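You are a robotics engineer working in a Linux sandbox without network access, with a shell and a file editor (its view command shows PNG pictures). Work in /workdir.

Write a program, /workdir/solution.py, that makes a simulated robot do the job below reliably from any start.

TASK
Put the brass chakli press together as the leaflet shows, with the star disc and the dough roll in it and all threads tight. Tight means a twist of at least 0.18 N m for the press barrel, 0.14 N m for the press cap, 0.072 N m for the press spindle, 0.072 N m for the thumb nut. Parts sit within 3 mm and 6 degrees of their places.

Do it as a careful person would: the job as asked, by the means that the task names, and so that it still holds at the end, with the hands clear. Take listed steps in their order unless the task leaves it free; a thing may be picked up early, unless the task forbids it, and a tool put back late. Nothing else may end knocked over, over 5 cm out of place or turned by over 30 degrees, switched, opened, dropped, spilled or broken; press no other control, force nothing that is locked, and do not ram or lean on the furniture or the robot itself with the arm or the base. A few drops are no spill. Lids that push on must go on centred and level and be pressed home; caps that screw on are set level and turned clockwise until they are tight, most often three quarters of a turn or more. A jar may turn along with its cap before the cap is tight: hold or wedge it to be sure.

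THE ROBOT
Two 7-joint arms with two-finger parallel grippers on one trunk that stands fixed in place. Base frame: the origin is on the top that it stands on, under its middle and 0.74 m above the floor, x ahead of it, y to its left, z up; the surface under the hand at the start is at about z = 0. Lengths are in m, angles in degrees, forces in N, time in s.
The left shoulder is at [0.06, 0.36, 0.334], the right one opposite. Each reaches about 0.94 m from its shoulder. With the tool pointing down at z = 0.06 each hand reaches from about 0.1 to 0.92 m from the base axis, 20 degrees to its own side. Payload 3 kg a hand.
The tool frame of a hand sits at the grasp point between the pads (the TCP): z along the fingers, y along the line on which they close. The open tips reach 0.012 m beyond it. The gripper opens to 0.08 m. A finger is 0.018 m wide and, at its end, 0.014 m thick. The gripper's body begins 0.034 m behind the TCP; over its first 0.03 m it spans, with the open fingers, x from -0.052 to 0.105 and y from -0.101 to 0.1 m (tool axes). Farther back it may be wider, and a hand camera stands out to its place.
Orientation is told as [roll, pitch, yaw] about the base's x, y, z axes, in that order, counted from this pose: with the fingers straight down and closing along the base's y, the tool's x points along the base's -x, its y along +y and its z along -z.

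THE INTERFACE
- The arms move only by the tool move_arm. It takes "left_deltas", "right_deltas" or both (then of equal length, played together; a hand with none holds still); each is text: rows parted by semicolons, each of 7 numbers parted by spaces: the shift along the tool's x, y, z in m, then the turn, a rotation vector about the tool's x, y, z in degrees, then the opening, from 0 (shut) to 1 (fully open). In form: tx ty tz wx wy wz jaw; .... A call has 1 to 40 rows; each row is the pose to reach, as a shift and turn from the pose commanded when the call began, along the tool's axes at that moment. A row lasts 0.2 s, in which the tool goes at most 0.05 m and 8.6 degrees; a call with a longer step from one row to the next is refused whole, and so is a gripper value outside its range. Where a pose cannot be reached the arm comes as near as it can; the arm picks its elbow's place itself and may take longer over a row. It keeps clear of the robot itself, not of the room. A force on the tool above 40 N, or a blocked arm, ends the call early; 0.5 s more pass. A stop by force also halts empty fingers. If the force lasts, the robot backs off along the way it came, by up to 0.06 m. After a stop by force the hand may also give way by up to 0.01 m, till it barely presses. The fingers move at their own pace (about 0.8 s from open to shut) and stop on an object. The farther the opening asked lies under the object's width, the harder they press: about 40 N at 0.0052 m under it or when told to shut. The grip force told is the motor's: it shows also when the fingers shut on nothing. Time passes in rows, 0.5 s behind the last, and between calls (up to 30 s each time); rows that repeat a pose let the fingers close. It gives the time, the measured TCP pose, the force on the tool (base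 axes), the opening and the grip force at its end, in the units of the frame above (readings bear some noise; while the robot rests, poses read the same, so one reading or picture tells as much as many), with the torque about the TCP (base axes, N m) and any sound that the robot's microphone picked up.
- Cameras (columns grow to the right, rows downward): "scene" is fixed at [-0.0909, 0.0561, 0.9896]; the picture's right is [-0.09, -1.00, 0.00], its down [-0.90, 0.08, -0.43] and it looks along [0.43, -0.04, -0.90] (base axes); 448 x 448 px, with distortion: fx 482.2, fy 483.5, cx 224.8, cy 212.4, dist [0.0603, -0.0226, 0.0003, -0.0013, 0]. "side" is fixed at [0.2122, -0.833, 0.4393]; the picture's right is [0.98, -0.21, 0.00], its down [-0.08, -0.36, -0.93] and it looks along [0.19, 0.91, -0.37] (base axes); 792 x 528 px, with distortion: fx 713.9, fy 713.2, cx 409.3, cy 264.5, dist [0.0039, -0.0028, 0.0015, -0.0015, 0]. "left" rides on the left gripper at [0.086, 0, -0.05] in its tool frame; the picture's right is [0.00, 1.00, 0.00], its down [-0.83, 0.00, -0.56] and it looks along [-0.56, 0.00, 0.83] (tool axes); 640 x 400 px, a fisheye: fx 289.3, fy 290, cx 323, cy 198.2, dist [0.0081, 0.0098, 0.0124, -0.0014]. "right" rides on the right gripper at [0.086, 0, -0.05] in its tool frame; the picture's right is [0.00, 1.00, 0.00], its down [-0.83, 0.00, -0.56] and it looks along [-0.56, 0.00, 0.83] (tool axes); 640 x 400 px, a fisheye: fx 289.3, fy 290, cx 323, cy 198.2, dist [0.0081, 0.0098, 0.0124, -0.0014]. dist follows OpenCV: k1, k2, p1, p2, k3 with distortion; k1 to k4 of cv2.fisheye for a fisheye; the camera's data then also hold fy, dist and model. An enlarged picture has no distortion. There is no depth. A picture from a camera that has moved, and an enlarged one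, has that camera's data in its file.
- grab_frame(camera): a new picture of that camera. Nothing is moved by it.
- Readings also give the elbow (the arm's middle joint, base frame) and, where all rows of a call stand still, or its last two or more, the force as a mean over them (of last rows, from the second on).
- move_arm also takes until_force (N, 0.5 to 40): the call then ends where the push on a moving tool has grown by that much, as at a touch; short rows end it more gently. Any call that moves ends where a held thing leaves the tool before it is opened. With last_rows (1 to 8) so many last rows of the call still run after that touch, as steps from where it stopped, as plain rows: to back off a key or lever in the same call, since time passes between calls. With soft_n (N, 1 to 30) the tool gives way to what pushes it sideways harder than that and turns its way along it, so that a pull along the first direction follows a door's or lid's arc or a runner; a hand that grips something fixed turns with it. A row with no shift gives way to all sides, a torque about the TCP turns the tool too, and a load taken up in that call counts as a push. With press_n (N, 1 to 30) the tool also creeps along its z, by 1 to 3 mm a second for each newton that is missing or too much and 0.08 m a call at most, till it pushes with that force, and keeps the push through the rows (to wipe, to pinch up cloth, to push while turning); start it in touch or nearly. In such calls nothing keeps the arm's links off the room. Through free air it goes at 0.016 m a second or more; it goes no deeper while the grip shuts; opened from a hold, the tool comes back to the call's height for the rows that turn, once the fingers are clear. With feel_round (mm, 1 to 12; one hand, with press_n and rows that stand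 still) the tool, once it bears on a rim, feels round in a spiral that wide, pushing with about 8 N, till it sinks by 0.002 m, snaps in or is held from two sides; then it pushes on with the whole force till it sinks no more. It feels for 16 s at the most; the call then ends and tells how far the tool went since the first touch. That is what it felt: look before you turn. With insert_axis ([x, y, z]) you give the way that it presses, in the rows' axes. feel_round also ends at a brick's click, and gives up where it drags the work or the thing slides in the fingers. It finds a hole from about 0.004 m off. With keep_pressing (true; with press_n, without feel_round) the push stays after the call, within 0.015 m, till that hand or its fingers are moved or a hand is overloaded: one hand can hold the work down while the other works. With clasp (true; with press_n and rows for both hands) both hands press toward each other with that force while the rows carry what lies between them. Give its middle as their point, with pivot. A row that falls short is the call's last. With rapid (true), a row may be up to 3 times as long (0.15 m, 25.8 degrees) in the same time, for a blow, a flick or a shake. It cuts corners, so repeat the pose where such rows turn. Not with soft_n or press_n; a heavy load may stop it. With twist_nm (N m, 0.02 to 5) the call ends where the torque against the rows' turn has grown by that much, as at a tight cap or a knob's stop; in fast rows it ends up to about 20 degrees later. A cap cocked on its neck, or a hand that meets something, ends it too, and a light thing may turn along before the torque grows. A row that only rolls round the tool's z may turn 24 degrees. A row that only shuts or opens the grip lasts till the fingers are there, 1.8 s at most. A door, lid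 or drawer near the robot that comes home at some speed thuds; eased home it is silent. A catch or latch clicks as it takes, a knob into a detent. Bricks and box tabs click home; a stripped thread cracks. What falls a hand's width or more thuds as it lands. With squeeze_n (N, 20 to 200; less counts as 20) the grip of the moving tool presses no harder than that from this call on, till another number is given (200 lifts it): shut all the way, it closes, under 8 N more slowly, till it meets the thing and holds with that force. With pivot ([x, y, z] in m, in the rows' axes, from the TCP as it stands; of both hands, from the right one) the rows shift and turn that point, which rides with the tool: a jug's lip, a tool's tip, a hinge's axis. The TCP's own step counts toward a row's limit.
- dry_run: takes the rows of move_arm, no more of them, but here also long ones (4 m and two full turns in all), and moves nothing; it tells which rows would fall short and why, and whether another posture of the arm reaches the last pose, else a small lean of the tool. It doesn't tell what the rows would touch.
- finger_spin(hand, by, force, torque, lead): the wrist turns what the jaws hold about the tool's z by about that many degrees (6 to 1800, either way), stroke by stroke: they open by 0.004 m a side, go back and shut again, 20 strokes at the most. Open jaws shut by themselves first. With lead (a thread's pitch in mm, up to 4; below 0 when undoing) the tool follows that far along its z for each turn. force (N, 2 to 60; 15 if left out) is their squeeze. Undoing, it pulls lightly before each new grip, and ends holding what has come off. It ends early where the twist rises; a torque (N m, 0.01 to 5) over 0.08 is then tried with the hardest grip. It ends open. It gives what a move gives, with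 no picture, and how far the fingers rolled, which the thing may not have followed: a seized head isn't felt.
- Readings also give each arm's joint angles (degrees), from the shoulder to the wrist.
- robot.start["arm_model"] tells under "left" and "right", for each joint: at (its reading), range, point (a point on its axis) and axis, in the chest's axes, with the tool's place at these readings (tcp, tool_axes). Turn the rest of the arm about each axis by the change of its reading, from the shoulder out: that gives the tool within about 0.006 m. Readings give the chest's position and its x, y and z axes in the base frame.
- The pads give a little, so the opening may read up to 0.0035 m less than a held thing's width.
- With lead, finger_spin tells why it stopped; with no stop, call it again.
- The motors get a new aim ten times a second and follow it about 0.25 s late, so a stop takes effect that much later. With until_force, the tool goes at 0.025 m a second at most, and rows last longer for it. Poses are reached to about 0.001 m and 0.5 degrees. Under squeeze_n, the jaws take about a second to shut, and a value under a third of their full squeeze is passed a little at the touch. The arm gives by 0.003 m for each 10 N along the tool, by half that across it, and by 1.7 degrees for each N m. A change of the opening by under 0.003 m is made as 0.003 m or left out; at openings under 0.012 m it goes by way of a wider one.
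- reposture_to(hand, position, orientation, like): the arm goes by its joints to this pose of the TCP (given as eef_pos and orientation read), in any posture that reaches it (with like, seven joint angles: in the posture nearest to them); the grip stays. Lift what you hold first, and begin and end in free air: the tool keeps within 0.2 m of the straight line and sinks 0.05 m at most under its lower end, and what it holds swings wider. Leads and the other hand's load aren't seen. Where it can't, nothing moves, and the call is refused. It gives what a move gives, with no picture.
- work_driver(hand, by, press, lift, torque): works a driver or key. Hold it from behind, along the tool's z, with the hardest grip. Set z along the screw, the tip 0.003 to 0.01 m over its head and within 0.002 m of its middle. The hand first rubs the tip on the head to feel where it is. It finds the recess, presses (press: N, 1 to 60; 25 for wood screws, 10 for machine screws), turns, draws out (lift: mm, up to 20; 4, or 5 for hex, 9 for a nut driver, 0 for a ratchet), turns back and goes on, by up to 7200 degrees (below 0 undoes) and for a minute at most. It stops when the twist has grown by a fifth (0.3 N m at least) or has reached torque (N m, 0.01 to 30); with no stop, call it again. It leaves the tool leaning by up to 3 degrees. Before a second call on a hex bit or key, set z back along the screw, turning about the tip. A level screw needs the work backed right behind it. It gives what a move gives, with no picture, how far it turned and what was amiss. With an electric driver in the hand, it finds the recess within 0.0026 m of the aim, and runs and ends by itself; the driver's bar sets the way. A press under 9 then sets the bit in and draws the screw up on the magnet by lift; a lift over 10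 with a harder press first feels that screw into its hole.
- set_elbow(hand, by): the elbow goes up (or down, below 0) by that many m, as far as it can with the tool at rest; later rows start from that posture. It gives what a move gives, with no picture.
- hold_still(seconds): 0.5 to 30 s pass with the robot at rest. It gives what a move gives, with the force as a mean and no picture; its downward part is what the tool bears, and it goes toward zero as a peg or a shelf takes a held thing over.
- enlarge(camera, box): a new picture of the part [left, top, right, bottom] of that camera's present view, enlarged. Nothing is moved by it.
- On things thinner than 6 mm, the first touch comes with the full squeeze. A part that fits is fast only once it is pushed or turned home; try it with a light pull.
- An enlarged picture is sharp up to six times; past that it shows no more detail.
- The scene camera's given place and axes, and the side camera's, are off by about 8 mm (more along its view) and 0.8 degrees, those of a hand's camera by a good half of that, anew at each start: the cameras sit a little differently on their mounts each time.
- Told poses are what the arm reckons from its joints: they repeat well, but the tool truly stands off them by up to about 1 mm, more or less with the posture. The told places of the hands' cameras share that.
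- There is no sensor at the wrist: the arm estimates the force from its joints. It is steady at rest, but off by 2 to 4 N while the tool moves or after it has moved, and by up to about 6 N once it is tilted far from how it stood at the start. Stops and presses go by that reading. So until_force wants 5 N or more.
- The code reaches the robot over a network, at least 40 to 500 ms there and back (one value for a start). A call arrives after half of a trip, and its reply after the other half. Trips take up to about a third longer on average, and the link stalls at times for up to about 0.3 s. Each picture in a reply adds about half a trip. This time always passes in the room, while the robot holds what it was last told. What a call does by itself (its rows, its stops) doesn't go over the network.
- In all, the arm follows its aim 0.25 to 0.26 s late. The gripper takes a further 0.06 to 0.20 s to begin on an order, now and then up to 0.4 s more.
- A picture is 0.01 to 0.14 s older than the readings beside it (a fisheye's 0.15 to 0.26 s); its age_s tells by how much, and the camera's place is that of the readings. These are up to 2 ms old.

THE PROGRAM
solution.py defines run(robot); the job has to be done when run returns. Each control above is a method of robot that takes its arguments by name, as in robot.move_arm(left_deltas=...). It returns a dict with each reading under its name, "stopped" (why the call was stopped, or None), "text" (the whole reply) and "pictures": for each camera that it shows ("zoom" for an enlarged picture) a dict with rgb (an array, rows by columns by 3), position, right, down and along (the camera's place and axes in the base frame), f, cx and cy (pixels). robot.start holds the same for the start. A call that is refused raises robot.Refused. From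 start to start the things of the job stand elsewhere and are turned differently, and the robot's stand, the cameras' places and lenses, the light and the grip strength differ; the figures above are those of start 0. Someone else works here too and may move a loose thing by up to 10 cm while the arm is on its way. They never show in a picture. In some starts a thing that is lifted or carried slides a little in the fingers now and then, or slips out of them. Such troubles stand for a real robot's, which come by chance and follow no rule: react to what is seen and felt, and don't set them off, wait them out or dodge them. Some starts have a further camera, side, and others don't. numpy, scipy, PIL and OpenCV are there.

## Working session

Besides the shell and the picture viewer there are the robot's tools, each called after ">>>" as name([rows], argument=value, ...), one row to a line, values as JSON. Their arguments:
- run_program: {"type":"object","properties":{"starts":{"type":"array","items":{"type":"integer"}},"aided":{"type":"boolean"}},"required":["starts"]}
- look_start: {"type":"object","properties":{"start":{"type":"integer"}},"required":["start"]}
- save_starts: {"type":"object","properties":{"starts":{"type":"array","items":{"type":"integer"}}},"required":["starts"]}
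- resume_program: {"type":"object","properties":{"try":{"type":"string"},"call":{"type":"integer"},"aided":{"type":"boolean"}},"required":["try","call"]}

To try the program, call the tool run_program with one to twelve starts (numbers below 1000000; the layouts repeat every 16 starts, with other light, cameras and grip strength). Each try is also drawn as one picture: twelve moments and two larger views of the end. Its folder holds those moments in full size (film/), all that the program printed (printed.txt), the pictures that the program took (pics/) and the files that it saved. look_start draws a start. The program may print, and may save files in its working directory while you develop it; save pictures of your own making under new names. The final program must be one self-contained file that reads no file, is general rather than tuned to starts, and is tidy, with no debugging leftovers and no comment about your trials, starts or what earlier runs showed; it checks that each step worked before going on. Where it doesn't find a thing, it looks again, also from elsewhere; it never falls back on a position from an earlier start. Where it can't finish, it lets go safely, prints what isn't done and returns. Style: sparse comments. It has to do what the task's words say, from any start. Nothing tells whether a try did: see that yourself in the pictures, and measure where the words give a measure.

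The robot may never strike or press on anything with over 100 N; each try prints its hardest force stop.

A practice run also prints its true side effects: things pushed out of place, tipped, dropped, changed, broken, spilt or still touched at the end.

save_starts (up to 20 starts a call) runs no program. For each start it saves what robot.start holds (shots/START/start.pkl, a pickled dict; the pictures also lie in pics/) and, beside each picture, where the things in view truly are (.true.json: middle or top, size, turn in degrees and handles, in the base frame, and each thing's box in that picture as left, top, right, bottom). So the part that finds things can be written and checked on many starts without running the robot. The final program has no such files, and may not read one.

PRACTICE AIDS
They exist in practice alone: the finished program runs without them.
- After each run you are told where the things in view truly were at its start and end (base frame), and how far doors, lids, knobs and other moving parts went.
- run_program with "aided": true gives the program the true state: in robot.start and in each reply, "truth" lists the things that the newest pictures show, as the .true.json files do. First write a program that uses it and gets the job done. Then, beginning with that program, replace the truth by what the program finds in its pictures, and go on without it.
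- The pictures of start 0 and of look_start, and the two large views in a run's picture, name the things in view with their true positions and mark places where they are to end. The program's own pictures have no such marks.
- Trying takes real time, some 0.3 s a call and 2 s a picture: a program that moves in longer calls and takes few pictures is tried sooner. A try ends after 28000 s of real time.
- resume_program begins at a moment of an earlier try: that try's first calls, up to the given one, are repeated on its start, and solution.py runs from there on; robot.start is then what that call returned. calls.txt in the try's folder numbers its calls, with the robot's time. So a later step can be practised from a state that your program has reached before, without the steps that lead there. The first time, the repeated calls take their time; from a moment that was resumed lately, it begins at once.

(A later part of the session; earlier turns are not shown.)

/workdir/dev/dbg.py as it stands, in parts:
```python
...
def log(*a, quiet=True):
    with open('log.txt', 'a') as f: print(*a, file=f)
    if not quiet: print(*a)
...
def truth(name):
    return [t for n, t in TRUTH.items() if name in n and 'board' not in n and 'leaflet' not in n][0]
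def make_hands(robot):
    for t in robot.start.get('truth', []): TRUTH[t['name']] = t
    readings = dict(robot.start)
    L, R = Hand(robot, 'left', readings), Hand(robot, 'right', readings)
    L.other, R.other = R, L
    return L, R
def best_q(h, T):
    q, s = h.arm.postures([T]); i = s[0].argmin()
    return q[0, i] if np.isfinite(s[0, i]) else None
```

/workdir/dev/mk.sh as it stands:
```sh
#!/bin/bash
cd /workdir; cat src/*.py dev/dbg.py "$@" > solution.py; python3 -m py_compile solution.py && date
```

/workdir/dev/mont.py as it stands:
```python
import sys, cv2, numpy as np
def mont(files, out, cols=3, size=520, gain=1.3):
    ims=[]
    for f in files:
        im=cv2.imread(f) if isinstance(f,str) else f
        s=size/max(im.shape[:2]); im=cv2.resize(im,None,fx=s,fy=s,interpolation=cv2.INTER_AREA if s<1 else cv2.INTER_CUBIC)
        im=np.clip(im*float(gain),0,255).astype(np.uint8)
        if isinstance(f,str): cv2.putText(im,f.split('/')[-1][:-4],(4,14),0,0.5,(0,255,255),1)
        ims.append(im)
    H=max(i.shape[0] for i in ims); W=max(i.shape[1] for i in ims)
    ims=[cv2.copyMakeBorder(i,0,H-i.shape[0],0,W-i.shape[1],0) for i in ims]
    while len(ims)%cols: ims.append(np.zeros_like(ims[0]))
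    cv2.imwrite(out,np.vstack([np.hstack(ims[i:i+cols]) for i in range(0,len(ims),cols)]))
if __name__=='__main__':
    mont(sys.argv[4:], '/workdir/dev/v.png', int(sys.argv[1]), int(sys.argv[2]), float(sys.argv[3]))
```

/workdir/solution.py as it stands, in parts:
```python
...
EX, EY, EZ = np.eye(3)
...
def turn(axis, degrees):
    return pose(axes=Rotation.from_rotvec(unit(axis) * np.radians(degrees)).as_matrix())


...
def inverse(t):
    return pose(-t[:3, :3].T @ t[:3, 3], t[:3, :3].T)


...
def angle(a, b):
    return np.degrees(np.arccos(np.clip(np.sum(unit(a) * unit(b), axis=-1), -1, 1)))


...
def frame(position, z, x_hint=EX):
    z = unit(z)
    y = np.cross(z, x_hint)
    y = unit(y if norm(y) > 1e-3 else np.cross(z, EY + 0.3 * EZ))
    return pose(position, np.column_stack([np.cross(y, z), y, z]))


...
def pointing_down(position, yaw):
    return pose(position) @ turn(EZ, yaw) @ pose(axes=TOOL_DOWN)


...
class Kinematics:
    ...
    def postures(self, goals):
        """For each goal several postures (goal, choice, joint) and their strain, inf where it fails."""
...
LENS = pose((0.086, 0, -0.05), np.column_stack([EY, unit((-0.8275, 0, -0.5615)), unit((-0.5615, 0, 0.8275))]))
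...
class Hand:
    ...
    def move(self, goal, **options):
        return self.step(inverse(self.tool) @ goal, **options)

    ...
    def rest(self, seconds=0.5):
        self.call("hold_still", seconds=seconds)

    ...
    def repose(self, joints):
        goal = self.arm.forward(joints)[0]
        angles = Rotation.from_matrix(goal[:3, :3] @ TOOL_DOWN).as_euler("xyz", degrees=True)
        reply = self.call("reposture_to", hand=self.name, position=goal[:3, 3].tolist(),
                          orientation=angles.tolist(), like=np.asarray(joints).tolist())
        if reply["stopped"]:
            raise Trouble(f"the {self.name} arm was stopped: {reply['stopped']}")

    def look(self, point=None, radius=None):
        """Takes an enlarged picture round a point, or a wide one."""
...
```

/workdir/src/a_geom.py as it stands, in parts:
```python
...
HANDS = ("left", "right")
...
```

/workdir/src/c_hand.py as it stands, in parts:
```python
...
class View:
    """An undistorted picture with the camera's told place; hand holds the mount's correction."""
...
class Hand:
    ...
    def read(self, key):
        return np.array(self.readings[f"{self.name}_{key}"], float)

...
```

```bash
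cd /workdir; grep -v view runs/004_start12/log.txt | grep -v hold_still | cut -c1-200 | head -48; grep hold_still runs/004_start12/log.txt | head -14 | cut -c1-160
```

```text
   #1 move_arm 1 rows to 0 0 -0.0175 0 0 0 1  -> l t0.8 p[0.5968, 0.1845, 0.3604] o[0.0, 0.0, 0.1] F[0.1, 0.0, -0.6] Tz0.04 gap0.0801 g0 q[13, 2, 5, 112, 0, 66, 18]  {'head pan, tilt': [12.6, 68.8]}
want [ -2.1512 -43.3443   1.8692 153.2744   1.3618  70.0537  -1.2822]
   #2 reposture_to   -> l t2.9 p[0.3796, 0.36, 0.3598] o[0.0, 0.0, -0.1] F[-0.4, -0.2, -0.1] Tz-0.15 gap0.0801 g0 q[-2, -43, 2, 153, 1, 70, -1]  {'head pan, tilt': [12.6, 68.8]}
   #3 move_arm 3 rows to 0 0 -0.0708 0 0 0 1  -> r t4.1 p[0.5477, -0.3605, 0.3612] o[0.0, -0.1, 0.0] F[0.1, -0.7, -0.8] Tz-0.04 gap0.0801 g0 q[0, -12, 0, 127, 0, 64, 0]  {'head pan, tilt': [12.6, 68.8
want [ -2.1674 -43.3918   1.8631 153.3013   1.3632  70.0863  -1.2487]
   #4 reposture_to   -> r t5.8 p[0.3799, -0.3602, 0.3599] o[0.0, -0.1, 0.0] F[0.7, -1.1, -0.9] Tz-0.01 gap0.0801 g0 q[-2, -44, 2, 153, 1, 70, -1]  {'head pan, tilt': [12.6, 68.8]}
want [ 23.6636 -19.1595  33.2779 153.2424  15.035   43.9452 104.4883]
   #5 reposture_to   -> l t9.2 p[0.2847, 0.0302, 0.2268] o[0.1, 0.0, 59.9] F[0.0, 1.4, 0.1] Tz0.03 gap0.0801 g0 q[23, -19, 34, 153, 16, 44, 104]  {'head pan, tilt': [12.6, 68.8]}
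want [ 23.6636 -19.1595  33.2779 153.2424  15.035   43.9452  44.4883]
   #8 reposture_to   -> l t13.0 p[0.2852, 0.0303, 0.2269] o[0.0, 0.2, 0.0] F[1.0, -0.7, -1.2] Tz-0.06 gap0.0801 g0 q[25, -19, 32, 153, 15, 44, 45]  {'head pan, tilt': [12.6, 68.8]}
want [ 23.6636 -19.1595  33.2779 153.2424  15.035   43.9452 -15.5117]
   #11 reposture_to   -> l t16.7 p[0.2852, 0.03, 0.2266] o[0.0, 0.0, -60.1] F[-0.1, -0.2, -2.2] Tz0.06 gap0.0801 g0 q[24, -19, 33, 153, 15, 44, -15]  {'head pan, tilt': [12.6, 68.8]}
want [ 23.6636 -19.1595  33.2779 153.2424  15.035   43.9452 -75.5117]
   #14 reposture_to   -> l t20.5 p[0.2851, 0.0299, 0.2268] o[-0.2, -0.1, -120.2] F[0.3, 0.9, -1.4] Tz-0.02 gap0.0801 g0 q[26, -19, 31, 153, 14, 44, -75]  {'head pan, tilt': [12.6, 68.8]}
want [-46.2147 -30.8306 113.2771 150.4039  62.2199  32.1438  72.2541]
   #17 reposture_to   -> l t26.3 p[0.285, 0.0297, 0.0769] o[0.2, 0.0, 59.9] F[0.4, 0.6, 0.3] Tz-0.04 gap0.0801 g0 q[-46, -32, 113, 150, 63, 33, 72]  {'head pan, tilt': [12.6, 68.8]}
want [-46.2147 -30.8306 113.2771 150.4039  62.2199  32.1438  12.2541]
   #20 move_arm 3 rows to 0 0 0 0 0 60 1  -> l t29.1 p[0.2851, 0.0302, 0.077] o[0.1, 0.2, -0.4] F[0.1, -0.1, -1.1] Tz-0.01 gap0.0801 g0 q[-53, -24, 119, 152, 53, 26, 18]  {'head pan, tilt': [12.6, 68.
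want [-46.2147 -30.8306 113.2771 150.4039  62.2199  32.1438 -47.7459]
   #23 move_arm 3 rows to 0 0 0 0 0 60 1  -> l t31.9 p[0.2848, 0.0299, 0.0771] o[-0.2, 0.0, -60.6] F[0.2, 0.0, -1.6] Tz0.09 gap0.0801 g0 q[-64, -17, 128, 153, 41, 21, -34]  {'head pan, tilt': [12.6, 6
want [ -46.2147  -30.8306  113.2771  150.4039   62.2199   32.1438 -107.7459]
   #26 move_arm 3 rows to 0 0 0 0 0 60 1  -> l t34.7 p[0.2849, 0.0299, 0.0769] o[-0.2, 0.1, -120.3] F[0.4, 1.0, -1.0] Tz0.03 gap0.0801 g0 q[-77, -13, 139, 154, 29, 18, -85]  {'head pan, tilt': [12.6, 
want [ 21.4544  -5.6547  29.3104 157.3001   5.9382  27.7554 105.3581]
   #29 reposture_to   -> l t41.5 p[0.315, 0.0599, 0.1469] o[0.0, -0.1, 60.0] F[0.9, 0.7, 0.2] Tz-0.07 gap0.0801 g0 q[18, -6, 33, 157, 6, 28, 105]  {'head pan, tilt': [12.6, 68.8]}
want [ 21.4544  -5.6547  29.3104 157.3001   5.9382  27.7554  45.3581]
   #32 reposture_to   -> l t45.6 p[0.3148, 0.0598, 0.1464] o[-0.1, 0.0, -0.1] F[1.0, 0.5, -0.4] Tz-0.03 gap0.0801 g0 q[23, -6, 27, 157, 6, 28, 46]  {'head pan, tilt': [12.6, 68.8]}
want [ 21.4544  -5.6547  29.3104 157.3001   5.9382  27.7554 -14.6419]
   #35 reposture_to   -> l t49.4 p[0.3148, 0.0601, 0.147] o[0.1, -0.1, -60.2] F[0.7, 0.5, -0.1] Tz0.12 gap0.0801 g0 q[28, -5, 23, 157, 4, 28, -14]  {'head pan, tilt': [12.6, 68.8]}
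want [ 21.4544  -5.6547  29.3104 157.3001   5.9382  27.7554 -74.6419]
   #38 reposture_to   -> l t53.2 p[0.315, 0.0599, 0.1466] o[-0.1, -0.2, -119.9] F[-0.1, 0.4, -1.6] Tz0.14 gap0.0801 g0 q[27, -5, 23, 157, 5, 28, -74]  {'head pan, tilt': [12.6, 68.8]}
   #41 move_arm 1 rows to 0.0002 0 0 0 0 0 1  -> l t55.5 p[0.315, 0.06, 0.1466] o[-0.1, -0.2, -119.8] F[0.1, 0.5, -1.6] Tz0.14 gap0.0801 g0 q[27, -5, 23, 157, 5, 28, -74]  {'head pan, tilt': [12.6, 68
   #42 move_arm 1 rows to 0.0002 0 0 0 0 0 1  -> l t56.3 p[0.3151, 0.06, 0.1466] o[-0.1, -0.2, -119.8] F[0.0, 0.4, -1.6] Tz0.14 gap0.0801 g0 q[27, -5, 23, 157, 5, 28, -74]  {'head pan, tilt': [12.6, 6
   #43 move_arm 1 rows to 0.0002 0 0 0 0 0 1  -> l t57.2 p[0.3151, 0.06, 0.1467] o[-0.1, -0.2, -119.8] F[0.1, 0.5, -1.6] Tz0.14 gap0.0801 g0 q[27, -5, 23, 157, 5, 28, -74]  {'head pan, tilt': [12.6, 6
   #44 move_arm 1 rows to -0.0002 0 0 0 0 0 1  -> l t58.1 p[0.3151, 0.06, 0.1466] o[-0.1, -0.2, -119.8] F[0.1, 0.4, -1.7] Tz0.13 gap0.0801 g0 q[27, -5, 23, 157, 5, 28, -74]  {'head pan, tilt': [12.6, 
   #45 move_arm 1 rows to -0.0002 0 0 0 0 0 1  -> l t58.9 p[0.3151, 0.06, 0.1466] o[-0.1, -0.2, -119.8] F[0.0, 0.4, -1.6] Tz0.14 gap0.0801 g0 q[27, -5, 23, 157, 5, 28, -74]  {'head pan, tilt': [12.6, 
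   #46 move_arm 1 rows to -0.0005 0 0 0 0 0 1  -> l t59.8 p[0.315, 0.06, 0.1466] o[-0.1, -0.2, -119.8] F[0.0, 0.5, -1.6] Tz0.15 gap0.0801 g0 q[27, -5, 23, 157, 5, 28, -74]  {'head pan, tilt': [12.6, 6
   #47 move_arm 1 rows to -0.0005 0 0 0 0 0 1  -> l t60.6 p[0.3142, 0.0594, 0.1469] o[-0.1, -0.2, -119.8] F[0.6, 0.5, -1.6] Tz0.03 gap0.0801 g0 q[27, -5, 24, 157, 5, 28, -74]  {'head pan, tilt': [12.6
   #48 move_arm 3 rows to 0.011 0.0105 0.0002 1 -0 0 1  -> l t61.8 p[0.3294, 0.0641, 0.1465] o[-0.8, -0.1, -119.8] F[-0.5, -1.3, -0.8] Tz-0.02 gap0.0801 g0 q[26, -4, 22, 156, 4, 29, -75]  {'head pan, 
   #49 move_arm 3 rows to -0.0007 -0.0004 -0.0001 0.3 -0.1 0 1  -> l t63.1 p[0.3285, 0.0629, 0.1465] o[-1.5, -0.1, -119.8] F[-0.1, 1.2, -0.7] Tz0.03 gap0.0801 g0 q[26, -4, 22, 155, 4, 30, -75]  {'head
   #50 move_arm 3 rows to 0.0008 -0.0002 -0.0001 -0.4 -0.1 0 1  -> l t64.3 p[0.3283, 0.0639, 0.1468] o[-0.8, -0.1, -119.8] F[0.8, 1.4, -1.2] Tz-0.07 gap0.0801 g0 q[26, -4, 22, 156, 4, 29, -75]  {'head
   #51 move_arm 3 rows to 0.0001 0.0005 0.0001 0.3 -0.1 0 1  -> l t65.5 p[0.3293, 0.0641, 0.1465] o[-1.1, -0.5, -119.8] F[0.3, 0.2, -1.4] Tz-0.01 gap0.0801 g0 q[26, -4, 22, 156, 5, 29, -76]  {'head pa
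goal [0.3287 0.0637 0.1466]
   #52 move_arm 6 rows to 0 0 0 0 0 -30 1  -> l t67.4 p[0.3293, 0.064, 0.1464] o[-1.1, 0.6, -89.9] F[0.4, 0.6, 0.2] Tz0.05 gap0.0801 g0 q[24, -4, 24, 155, 4, 30, -45]  {'head pan, tilt': [12.6, 68.8]}
   #54 move_arm 6 rows to 0 0 0 0 0 30 1  -> l t70.4 p[0.3293, 0.0638, 0.1467] o[-1.3, -0.4, -120.0] F[0.7, 0.4, -0.4] Tz-0.01 gap0.0801 g0 q[26, -4, 22, 155, 5, 30, -76]  {'head pan, tilt': [12.6, 68
want [ -2.1512 -43.3443   1.8692 153.2744   1.3618  70.0537  -1.2822]
   #56 reposture_to   -> l t74.2 p[0.3797, 0.3597, 0.3602] o[0.0, 0.1, 0.1] F[-0.2, -0.3, -1.0] Tz0.01 gap0.0801 g0 q[-2, -43, 2, 153, 1, 70, -1]  {'head pan, tilt': [12.6, 68.8]}
want [ 28.299   -8.9467  31.9443 144.4767   6.8839  43.3458 114.9408]
   #57 reposture_to   -> r t77.8 p[0.2847, 0.0305, 0.2267] o[0.2, 0.0, -59.7] F[0.3, 0.0, -0.2] Tz-0.00 gap0.0801 g0 q[28, -9, 33, 145, 7, 43, 115]  {'head pan, tilt': [12.6, 68.8]}
   #6 hold_still  {'seconds': 0.7} -> l t10.5 p[0.285, 0.0304, 0.2269] o[0.1, 0.1, 59.9] F[0.1, 1.4, 0.1] Tz0.02 gap0.0801 g0 q[23, -19, 34, 153, 16, 44, 104]  
   #9 hold_still  {'seconds': 0.7} -> l t14.3 p[0.2851, 0.0303, 0.2269] o[0.0, 0.2, 0.2] F[1.0, -0.8, -1.2] Tz-0.07 gap0.0801 g0 q[25, -19, 32, 153, 15, 44, 45]
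   #12 hold_still  {'seconds': 0.7} -> l t18.1 p[0.2852, 0.03, 0.2266] o[0.0, 0.0, -60.0] F[-0.1, -0.2, -2.2] Tz0.07 gap0.0801 g0 q[24, -19, 33, 153, 15, 44, -1
   #15 hold_still  {'seconds': 0.7} -> l t21.9 p[0.2852, 0.0299, 0.2268] o[-0.1, -0.1, -120.1] F[0.4, 0.9, -1.4] Tz-0.02 gap0.0801 g0 q[26, -19, 31, 153, 14, 44
   #18 hold_still  {'seconds': 0.7} -> l t27.7 p[0.2849, 0.0296, 0.077] o[0.1, 0.0, 59.8] F[0.6, 0.5, 0.4] Tz-0.04 gap0.0801 g0 q[-46, -32, 113, 150, 63, 33, 72
   #21 hold_still  {'seconds': 0.7} -> l t30.4 p[0.285, 0.03, 0.077] o[0.1, 0.2, 0.1] F[0.1, 0.0, -1.5] Tz-0.08 gap0.0801 g0 q[-53, -24, 119, 152, 53, 26, 18]  
   #24 hold_still  {'seconds': 0.7} -> l t33.2 p[0.2848, 0.03, 0.077] o[-0.2, 0.0, -60.1] F[0.2, -0.1, -1.6] Tz0.11 gap0.0801 g0 q[-64, -17, 128, 153, 41, 21, -
   #27 hold_still  {'seconds': 0.7} -> l t36.0 p[0.2849, 0.0298, 0.0768] o[-0.2, 0.0, -119.8] F[0.1, 0.7, -1.0] Tz0.02 gap0.0801 g0 q[-77, -13, 139, 154, 29, 18
   #30 hold_still  {'seconds': 0.7} -> l t42.9 p[0.3149, 0.0599, 0.1469] o[-0.1, -0.1, 60.0] F[0.9, 0.8, 0.0] Tz-0.07 gap0.0801 g0 q[18, -6, 33, 157, 6, 28, 105
   #33 hold_still  {'seconds': 0.7} -> l t46.9 p[0.3149, 0.0599, 0.1465] o[-0.1, 0.0, 0.0] F[1.2, 0.4, -0.4] Tz-0.04 gap0.0801 g0 q[23, -6, 27, 157, 6, 28, 46] 
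   #36 hold_still  {'seconds': 0.7} -> l t50.7 p[0.3149, 0.0602, 0.147] o[0.1, -0.1, -60.0] F[0.6, 0.3, -0.2] Tz0.14 gap0.0801 g0 q[28, -5, 23, 157, 4, 28, -14]
   #39 hold_still  {'seconds': 0.7} -> l t54.5 p[0.3151, 0.06, 0.1467] o[-0.1, -0.2, -119.8] F[-0.1, 0.5, -1.7] Tz0.14 gap0.0801 g0 q[27, -5, 23, 157, 5, 28, -7
   #53 hold_still  {'seconds': 0.5} -> l t68.5 p[0.3292, 0.0639, 0.1464] o[-1.1, 0.6, -90.0] F[0.5, 0.7, 0.1] Tz0.04 gap0.0801 g0 q[24, -4, 24, 155, 4, 30, -45]
   #55 hold_still  {'seconds': 0.5} -> l t71.5 p[0.3294, 0.0637, 0.1468] o[-1.3, -0.4, -119.9] F[0.7, 0.5, -0.4] Tz-0.01 gap0.0801 g0 q[26, -4, 22, 155, 5, 30, 
```

```bash
cd /workdir
cat > dev/e3.py <<'EOF'
def cam_pose(eye, target, h):
    Ts = [frame(eye, np.subtract(target, eye)) @ turn(EZ, r) @ inverse(LENS) for r in range(0, 360, 30)]
    q, s = h.arm.postures(Ts)
    s = s + np.array([(angle(T[:3, 2], -EZ) / 30) ** 2 for T in Ts])[:, None]
    i, j = np.unravel_index(s.argmin(), s.shape)
    return q[i, j]
def run(robot):
    L, R = make_hands(robot)
    for h, sg in ((L, 1), (R, -1)):
        T = h.tool; T[2, 3] = 0.38; h.move(T, pace=0.04)
    park = {h: best_q(h, pointing_down((0.36, sg*0.5, 0.45), 0)) for h, sg in ((L, 1), (R, -1))}
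    L.repose(park[L]); R.repose(park[R])
    for h, sg in ((L, 1), (R, -1)):
        for eye, tg in (((0.33, 0.40, 0.42), (0.31, 0.22, 0)), ((0.50, 0.22, 0.42), (0.30, 0.22, 0)), ((0.30, 0.02, 0.42), (0.32, 0.22, 0))):
            h.repose(cam_pose(np.array(eye)*(1, sg, 1), np.array(tg)*(1, sg, 1), h)); h.look()
        ring = np.array(truth('ring')['centre'])
        for z, offs, yaws in ((0.26, (0.03, 0.0), (180, 90, 0)), (0.12, (0, 0), (0, 90, 180))):
            for yaw in yaws:
                q = best_q(h, pointing_down(ring + (*offs, z), -sg*90))
                q[6] += h.arm.roll_sign * sg * (yaw - 90)
                h.repose(q); h.rest(0.5); h.look(ring, 0.045)
        h.repose(park[h])
EOF
dev/mk.sh dev/e3.py
```

```text
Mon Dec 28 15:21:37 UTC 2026
```

>>> run_program(starts=[0,1,5,8], aided=true)

```text
start 0: the program ran to its end; ended at 98 s after 54 calls; force stops 0; side effects: none; picture: runs/005_start0/film.png
truly, at the start (base frame, m): press ring middle [0.235, 0.03, 0.007], turned -90.0 degrees; star disc middle [0.315, 0.245, 0.023], turned -90.0 degrees; dough roll middle [0.247, 0.306, 0.033], turned 145.0 degrees; press piston middle [0.161, 0.252, 0.025], turned -11.0 degrees; press crank middle [0.167, -0.167, 0.03], turned -45.0 degrees; press barrel middle [0.331, -0.097, 0.033], turned -56.0 degrees; press cap middle [0.335, -0.295, 0.019], turned -16.0 degrees; press spindle middle [0.286, -0.245, 0.059], turned 74.0 degrees; thumb nut middle [0.269, -0.284, 0.017], turned 121.0 degrees; chakli press leaflet middle [0.521, 0.031, 0.133], turned -89.0 degrees; sieve disc middle [0.315, 0.175, 0.023], turned -90.0 degrees; ribbon disc middle [0.315, 0.315, 0.023], turned -90.0 degrees; white crank board middle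 [0.251, -0.168, 0.022], turned -106.0 degrees; white disc board middle [0.255, 0.245, 0.011], turned -90.0 degrees
truly, at the end (base frame, m): press ring middle [0.235, 0.03, 0.007], turned -90.0 degrees; star disc middle [0.315, 0.245, 0.023], turned -90.0 degrees; dough roll middle [0.247, 0.306, 0.033], turned 145.0 degrees; press piston middle [0.161, 0.252, 0.025], turned -11.0 degrees; press crank middle [0.167, -0.167, 0.03], turned -45.0 degrees; press barrel middle [0.331, -0.097, 0.033], turned -56.0 degrees; press cap middle [0.335, -0.295, 0.019], turned -16.0 degrees; press spindle middle [0.286, -0.245, 0.059], turned 74.0 degrees; thumb nut middle [0.269, -0.284, 0.017], turned 121.0 degrees; checked cloth middle [0.471, 0.495, 0.018], its own corners [[0.506, 0.396, 0.001], [0.409, 0.438, 0.001], [0.365, 0.445, 0.002], [0.53, 0.635, 0.004]], 29% lying open

start 1: the program ran to its end; ended at 93 s after 54 calls; force stops 0; side effects: none; picture: runs/005_start1/film.png
truly, at the start (base frame, m): press ring middle [0.285, 0.13, 0.007], turned -90.0 degrees; star disc middle [0.365, 0.345, 0.023], turned -90.0 degrees; dough roll middle [0.249, 0.357, 0.033], turned -167.0 degrees; press piston middle [0.29, 0.432, 0.025], turned 76.0 degrees; press crank middle [0.227, -0.101, 0.03], turned 18.0 degrees; press barrel middle [0.338, -0.219, 0.03], turned -123.0 degrees; press cap middle [0.238, 0.006, 0.022], turned -133.0 degrees; press spindle middle [0.36, -0.15, 0.059], turned 90.0 degrees; thumb nut middle [0.282, -0.212, 0.009], turned 71.0 degrees; chakli press leaflet middle [0.552, 0.065, 0.133], turned -88.0 degrees; sieve disc middle [0.365, 0.275, 0.023], turned -90.0 degrees; ribbon disc middle [0.365, 0.415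, 0.023], turned -90.0 degrees; white crank board middle [0.305, -0.085, 0.022], turned -90.0 degrees; white disc board middle [0.305, 0.345, 0.011], turned -90.0 degrees; checked cloth middle [0.521, 0.595, 0.018], its own corners [[0.556, 0.496, 0.001], [0.459, 0.538, 0.001], [0.415, 0.545, 0.002], [0.58, 0.735, 0.004]], 29% lying open
truly, at the end (base frame, m): press ring middle [0.285, 0.13, 0.007], turned -90.0 degrees; star disc middle [0.365, 0.345, 0.023], turned -90.0 degrees; dough roll middle [0.249, 0.357, 0.033], turned -167.0 degrees; press piston middle [0.29, 0.432, 0.025], turned 76.0 degrees; press crank middle [0.227, -0.101, 0.03], turned 18.0 degrees; press barrel middle [0.338, -0.219, 0.03], turned -123.0 degrees; press cap middle [0.238, 0.006, 0.022], turned -133.0 degrees; press spindle middle [0.36, -0.15, 0.059], turned 90.0 degrees; thumb nut middle [0.282, -0.212, 0.009], turned 71.0 degrees; spice tin leaflet middle [0.579, -0.79, 0.343], turned -90.0 degrees; ribbon disc middle [0.365, 0.415, 0.023], turned -90.0 degrees

start 5: the program ran to its end; ended at 89 s after 54 calls; force stops 0; side effects: none; picture: runs/005_start5/film.png
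truly, at the start (base frame, m): press ring middle [0.285, 0.03, 0.007], turned -90.0 degrees; star disc middle [0.365, 0.245, 0.023], turned -90.0 degrees; dough roll middle [0.277, 0.426, 0.02], turned -4.0 degrees; press piston middle [0.188, 0.284, 0.023], turned -115.0 degrees; press crank middle [0.24, -0.316, 0.022], turned -178.0 degrees; press barrel middle [0.314, -0.081, 0.033], turned -46.0 degrees; press cap middle [0.224, -0.127, 0.022], turned -93.0 degrees; press spindle middle [0.36, -0.25, 0.059], turned 90.0 degrees; thumb nut middle [0.43, -0.132, 0.011], turned -92.0 degrees; chakli press leaflet middle [0.568, -0.035, 0.133], turned -85.0 degrees; white crank board middle [0.305, -0.185, 0.022], turned -90.0 degrees; sieve disc middle [0.365, 0.175, 0.023], turned -90.0 degrees; ribbon disc middle [0.365, 0.315, 0.023], turned -90.0 degrees; white disc board middle [0.305, 0.245, 0.011], turned -90.0 degrees; checked cloth middle [0.521, 0.495, 0.018], its own corners [[0.556, 0.396, 0.001], [0.459, 0.438, 0.001], [0.415, 0.445, 0.002], [0.58, 0.635, 0.004]], 29% lying open
truly, at the end (base frame, m): press ring middle [0.285, 0.03, 0.007], turned -90.0 degrees; star disc middle [0.365, 0.245, 0.023], turned -90.0 degrees; dough roll middle [0.277, 0.426, 0.02], turned -4.0 degrees; press piston middle [0.188, 0.284, 0.023], turned -115.0 degrees; press crank middle [0.24, -0.316, 0.022], turned -178.0 degrees; press barrel middle [0.314, -0.081, 0.033], turned -46.0 degrees; press cap middle [0.224, -0.127, 0.022], turned -93.0 degrees; press spindle middle [0.36, -0.25, 0.059], turned 90.0 degrees; thumb nut middle [0.43, -0.132, 0.011], turned -92.0 degrees

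start 8: the program ran to its end; ended at 92 s after 54 calls; force stops 0; side effects: none; picture: runs/005_start8/film.png
truly, at the start (base frame, m): press ring middle [0.235, -0.02, 0.007], turned -90.0 degrees; star disc middle [0.315, 0.195, 0.023], turned -90.0 degrees; dough roll middle [0.205, 0.14, 0.033], turned -90.0 degrees; press piston middle [0.244, 0.294, 0.025], turned 51.0 degrees; press crank middle [0.402, -0.187, 0.01], turned -82.0 degrees; press barrel middle [0.233, -0.128, 0.033], turned 107.0 degrees; press cap middle [0.141, -0.216, 0.021], turned -121.0 degrees; press spindle middle [0.31, -0.3, 0.059], turned 90.0 degrees; thumb nut middle [0.332, -0.344, 0.017], turned -171.0 degrees; chakli press leaflet middle [0.518, 0.032, 0.133], turned -91.0 degrees; sieve disc middle [0.315, 0.125, 0.023], turned -90.0 degrees; spice tin leaflet middle [0.529, -0.94, 0.343], turned -90.0 degrees; ribbon disc middle [0.315, 0.265, 0.023], turned -90.0 degrees; white disc board middle [0.255, 0.195, 0.011], turned -90.0 degrees
truly, at the end (base frame, m): press ring middle [0.235, -0.02, 0.007], turned -90.0 degrees; star disc middle [0.315, 0.195, 0.023], turned -90.0 degrees; dough roll middle [0.205, 0.14, 0.033], turned -90.0 degrees; press piston middle [0.244, 0.294, 0.025], turned 51.0 degrees; press crank middle [0.402, -0.187, 0.01], turned -82.0 degrees; press barrel middle [0.233, -0.128, 0.033], turned 107.0 degrees; press cap middle [0.141, -0.216, 0.021], turned -121.0 degrees; press spindle middle [0.31, -0.3, 0.059], turned 90.0 degrees; thumb nut middle [0.332, -0.344, 0.017], turned -171.0 degrees
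```

```bash
cd /workdir; cat > dev/off.py <<'EOF'
# offline helpers: load the sources and saved views
import glob, pickle, time, sys, types
for _f in sorted(glob.glob('/workdir/src/*.py')): exec(compile(open(_f).read(), _f, 'exec'))
sys.path.insert(0, '/workdir/dev')
from mont import mont
np.set_printoptions(precision=4, suppress=True, linewidth=220)
class FakeHand:
    def __init__(s, name): s.name = name; s.mount = np.eye(4); s.bias = 0.0
def load(run, numbers=None, hands=None, mounts=False):
    hands = hands or {h: FakeHand(h) for h in HANDS}; out = []
    files = sorted(glob.glob(f'/workdir/runs/{run}/v[0-9]*.pkl')) if numbers is None else [f'/workdir/runs/{run}/v{n:03d}.pkl' for n in numbers]
    for f in files:
        d = pickle.load(open(f, 'rb'))
        if mounts: hands[d['hand']].mount = d['mount']
        v = View(cv2.imdecode(d['rgb'], 1), d['told'], d['f'], d['centre'], hands[d['hand']], d['tool'], d['gap'], d['shades'])
        v.truth = d['truth']; v.joints = d['joints']; out.append(v)
    return out, hands
def tr(v, name):
    return [t for n, t in v.truth.items() if name in n and (('board' not in n and 'leaflet' not in n) or name in ('disc board', 'crank board', 'press leaflet'))][0]
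EOF
cat > dev/t3.py <<'EOF'
exec(open('/workdir/dev/off.py').read())
ims=[]
for r,ns in (('005_start0',(1,10,11)),('005_start1',(2,11,12)),('005_start5',(3,10,4)),('005_start8',(1,11,9))):
    V,_=load(r,ns); ims+=[v.rgb[:,:,::-1] for v in V]; print([(v.f,v.centre) for v in V])
mont(ims,'dev/v.png',4,420,1.0)
EOF
python3 dev/t3.py
```

```text
[(319.5, array([319.8, 315.7])), (319.5, array([319.8, 315.7])), (319.5, array([319.8, 315.7]))]
[(319.5, array([319.8, 315.7])), (319.5, array([319.8, 315.7])), (319.5, array([319.8, 315.7]))]
[(319.5, array([319.8, 315.7])), (319.5, array([319.8, 315.7])), (1912.5, array([319.8, 799.6]))]
[(319.5, array([319.8, 315.7])), (319.5, array([319.8, 315.7])), (1266.6, array([322.4, 503.2]))]
```

View /workdir/dev/v.png

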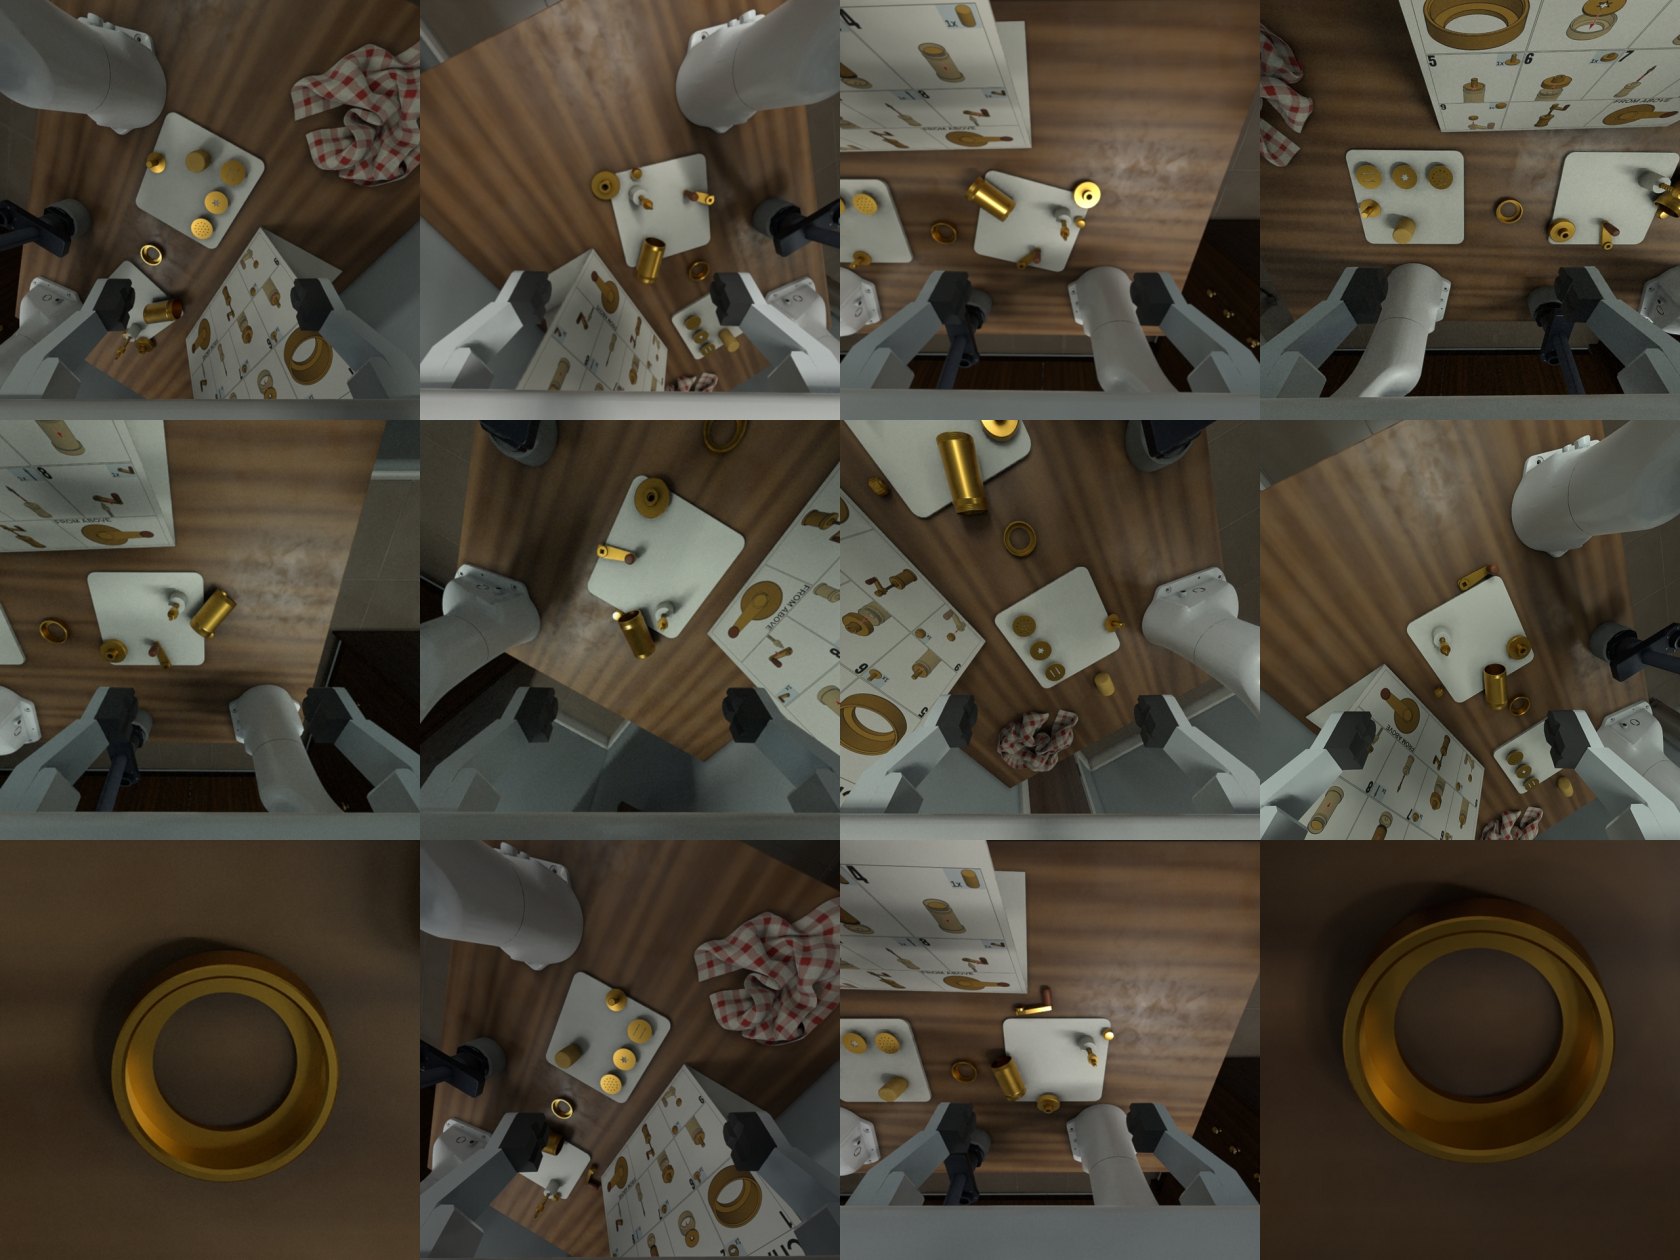

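```bash
cd /workdir; cat > dev/t3.py <<'EOF'
exec(open('/workdir/dev/off.py').read())
ims=[]
for r,ns in (('005_start0',(11,)),('005_start1',(12,)),('005_start5',(3,)),('005_start8',(9,))):
    V,_=load(r,ns); v=V[0]
    rgb=v.rgb if ns[0]==9 else cv2.resize(v.rgb[40:440,100:500],(640,640))
    a=cv2.GaussianBlur(rgb.astype(np.float32),(0,0),0.8)+3
    gb=np.log(a[...,1]/a[...,2]); rg=np.log(a[...,0]/a[...,1]); rb=gb+rg
    cm=lambda x,lo,hi: cv2.applyColorMap(np.clip((x-lo)/(hi-lo)*255,0,255).astype(np.uint8),cv2.COLORMAP_TURBO)
    ims+=[np.clip(rgb[:,:,::-1]*1.4,0,255).astype(np.uint8),cm(gb,0,1.4),cm(rg,-0.1,0.9),cm(gb-rg,-0.5,1.0)]
mont(ims,'dev/v.png',4,400,1.0)
EOF
python3 dev/t3.py
```

```text
(no output)
```

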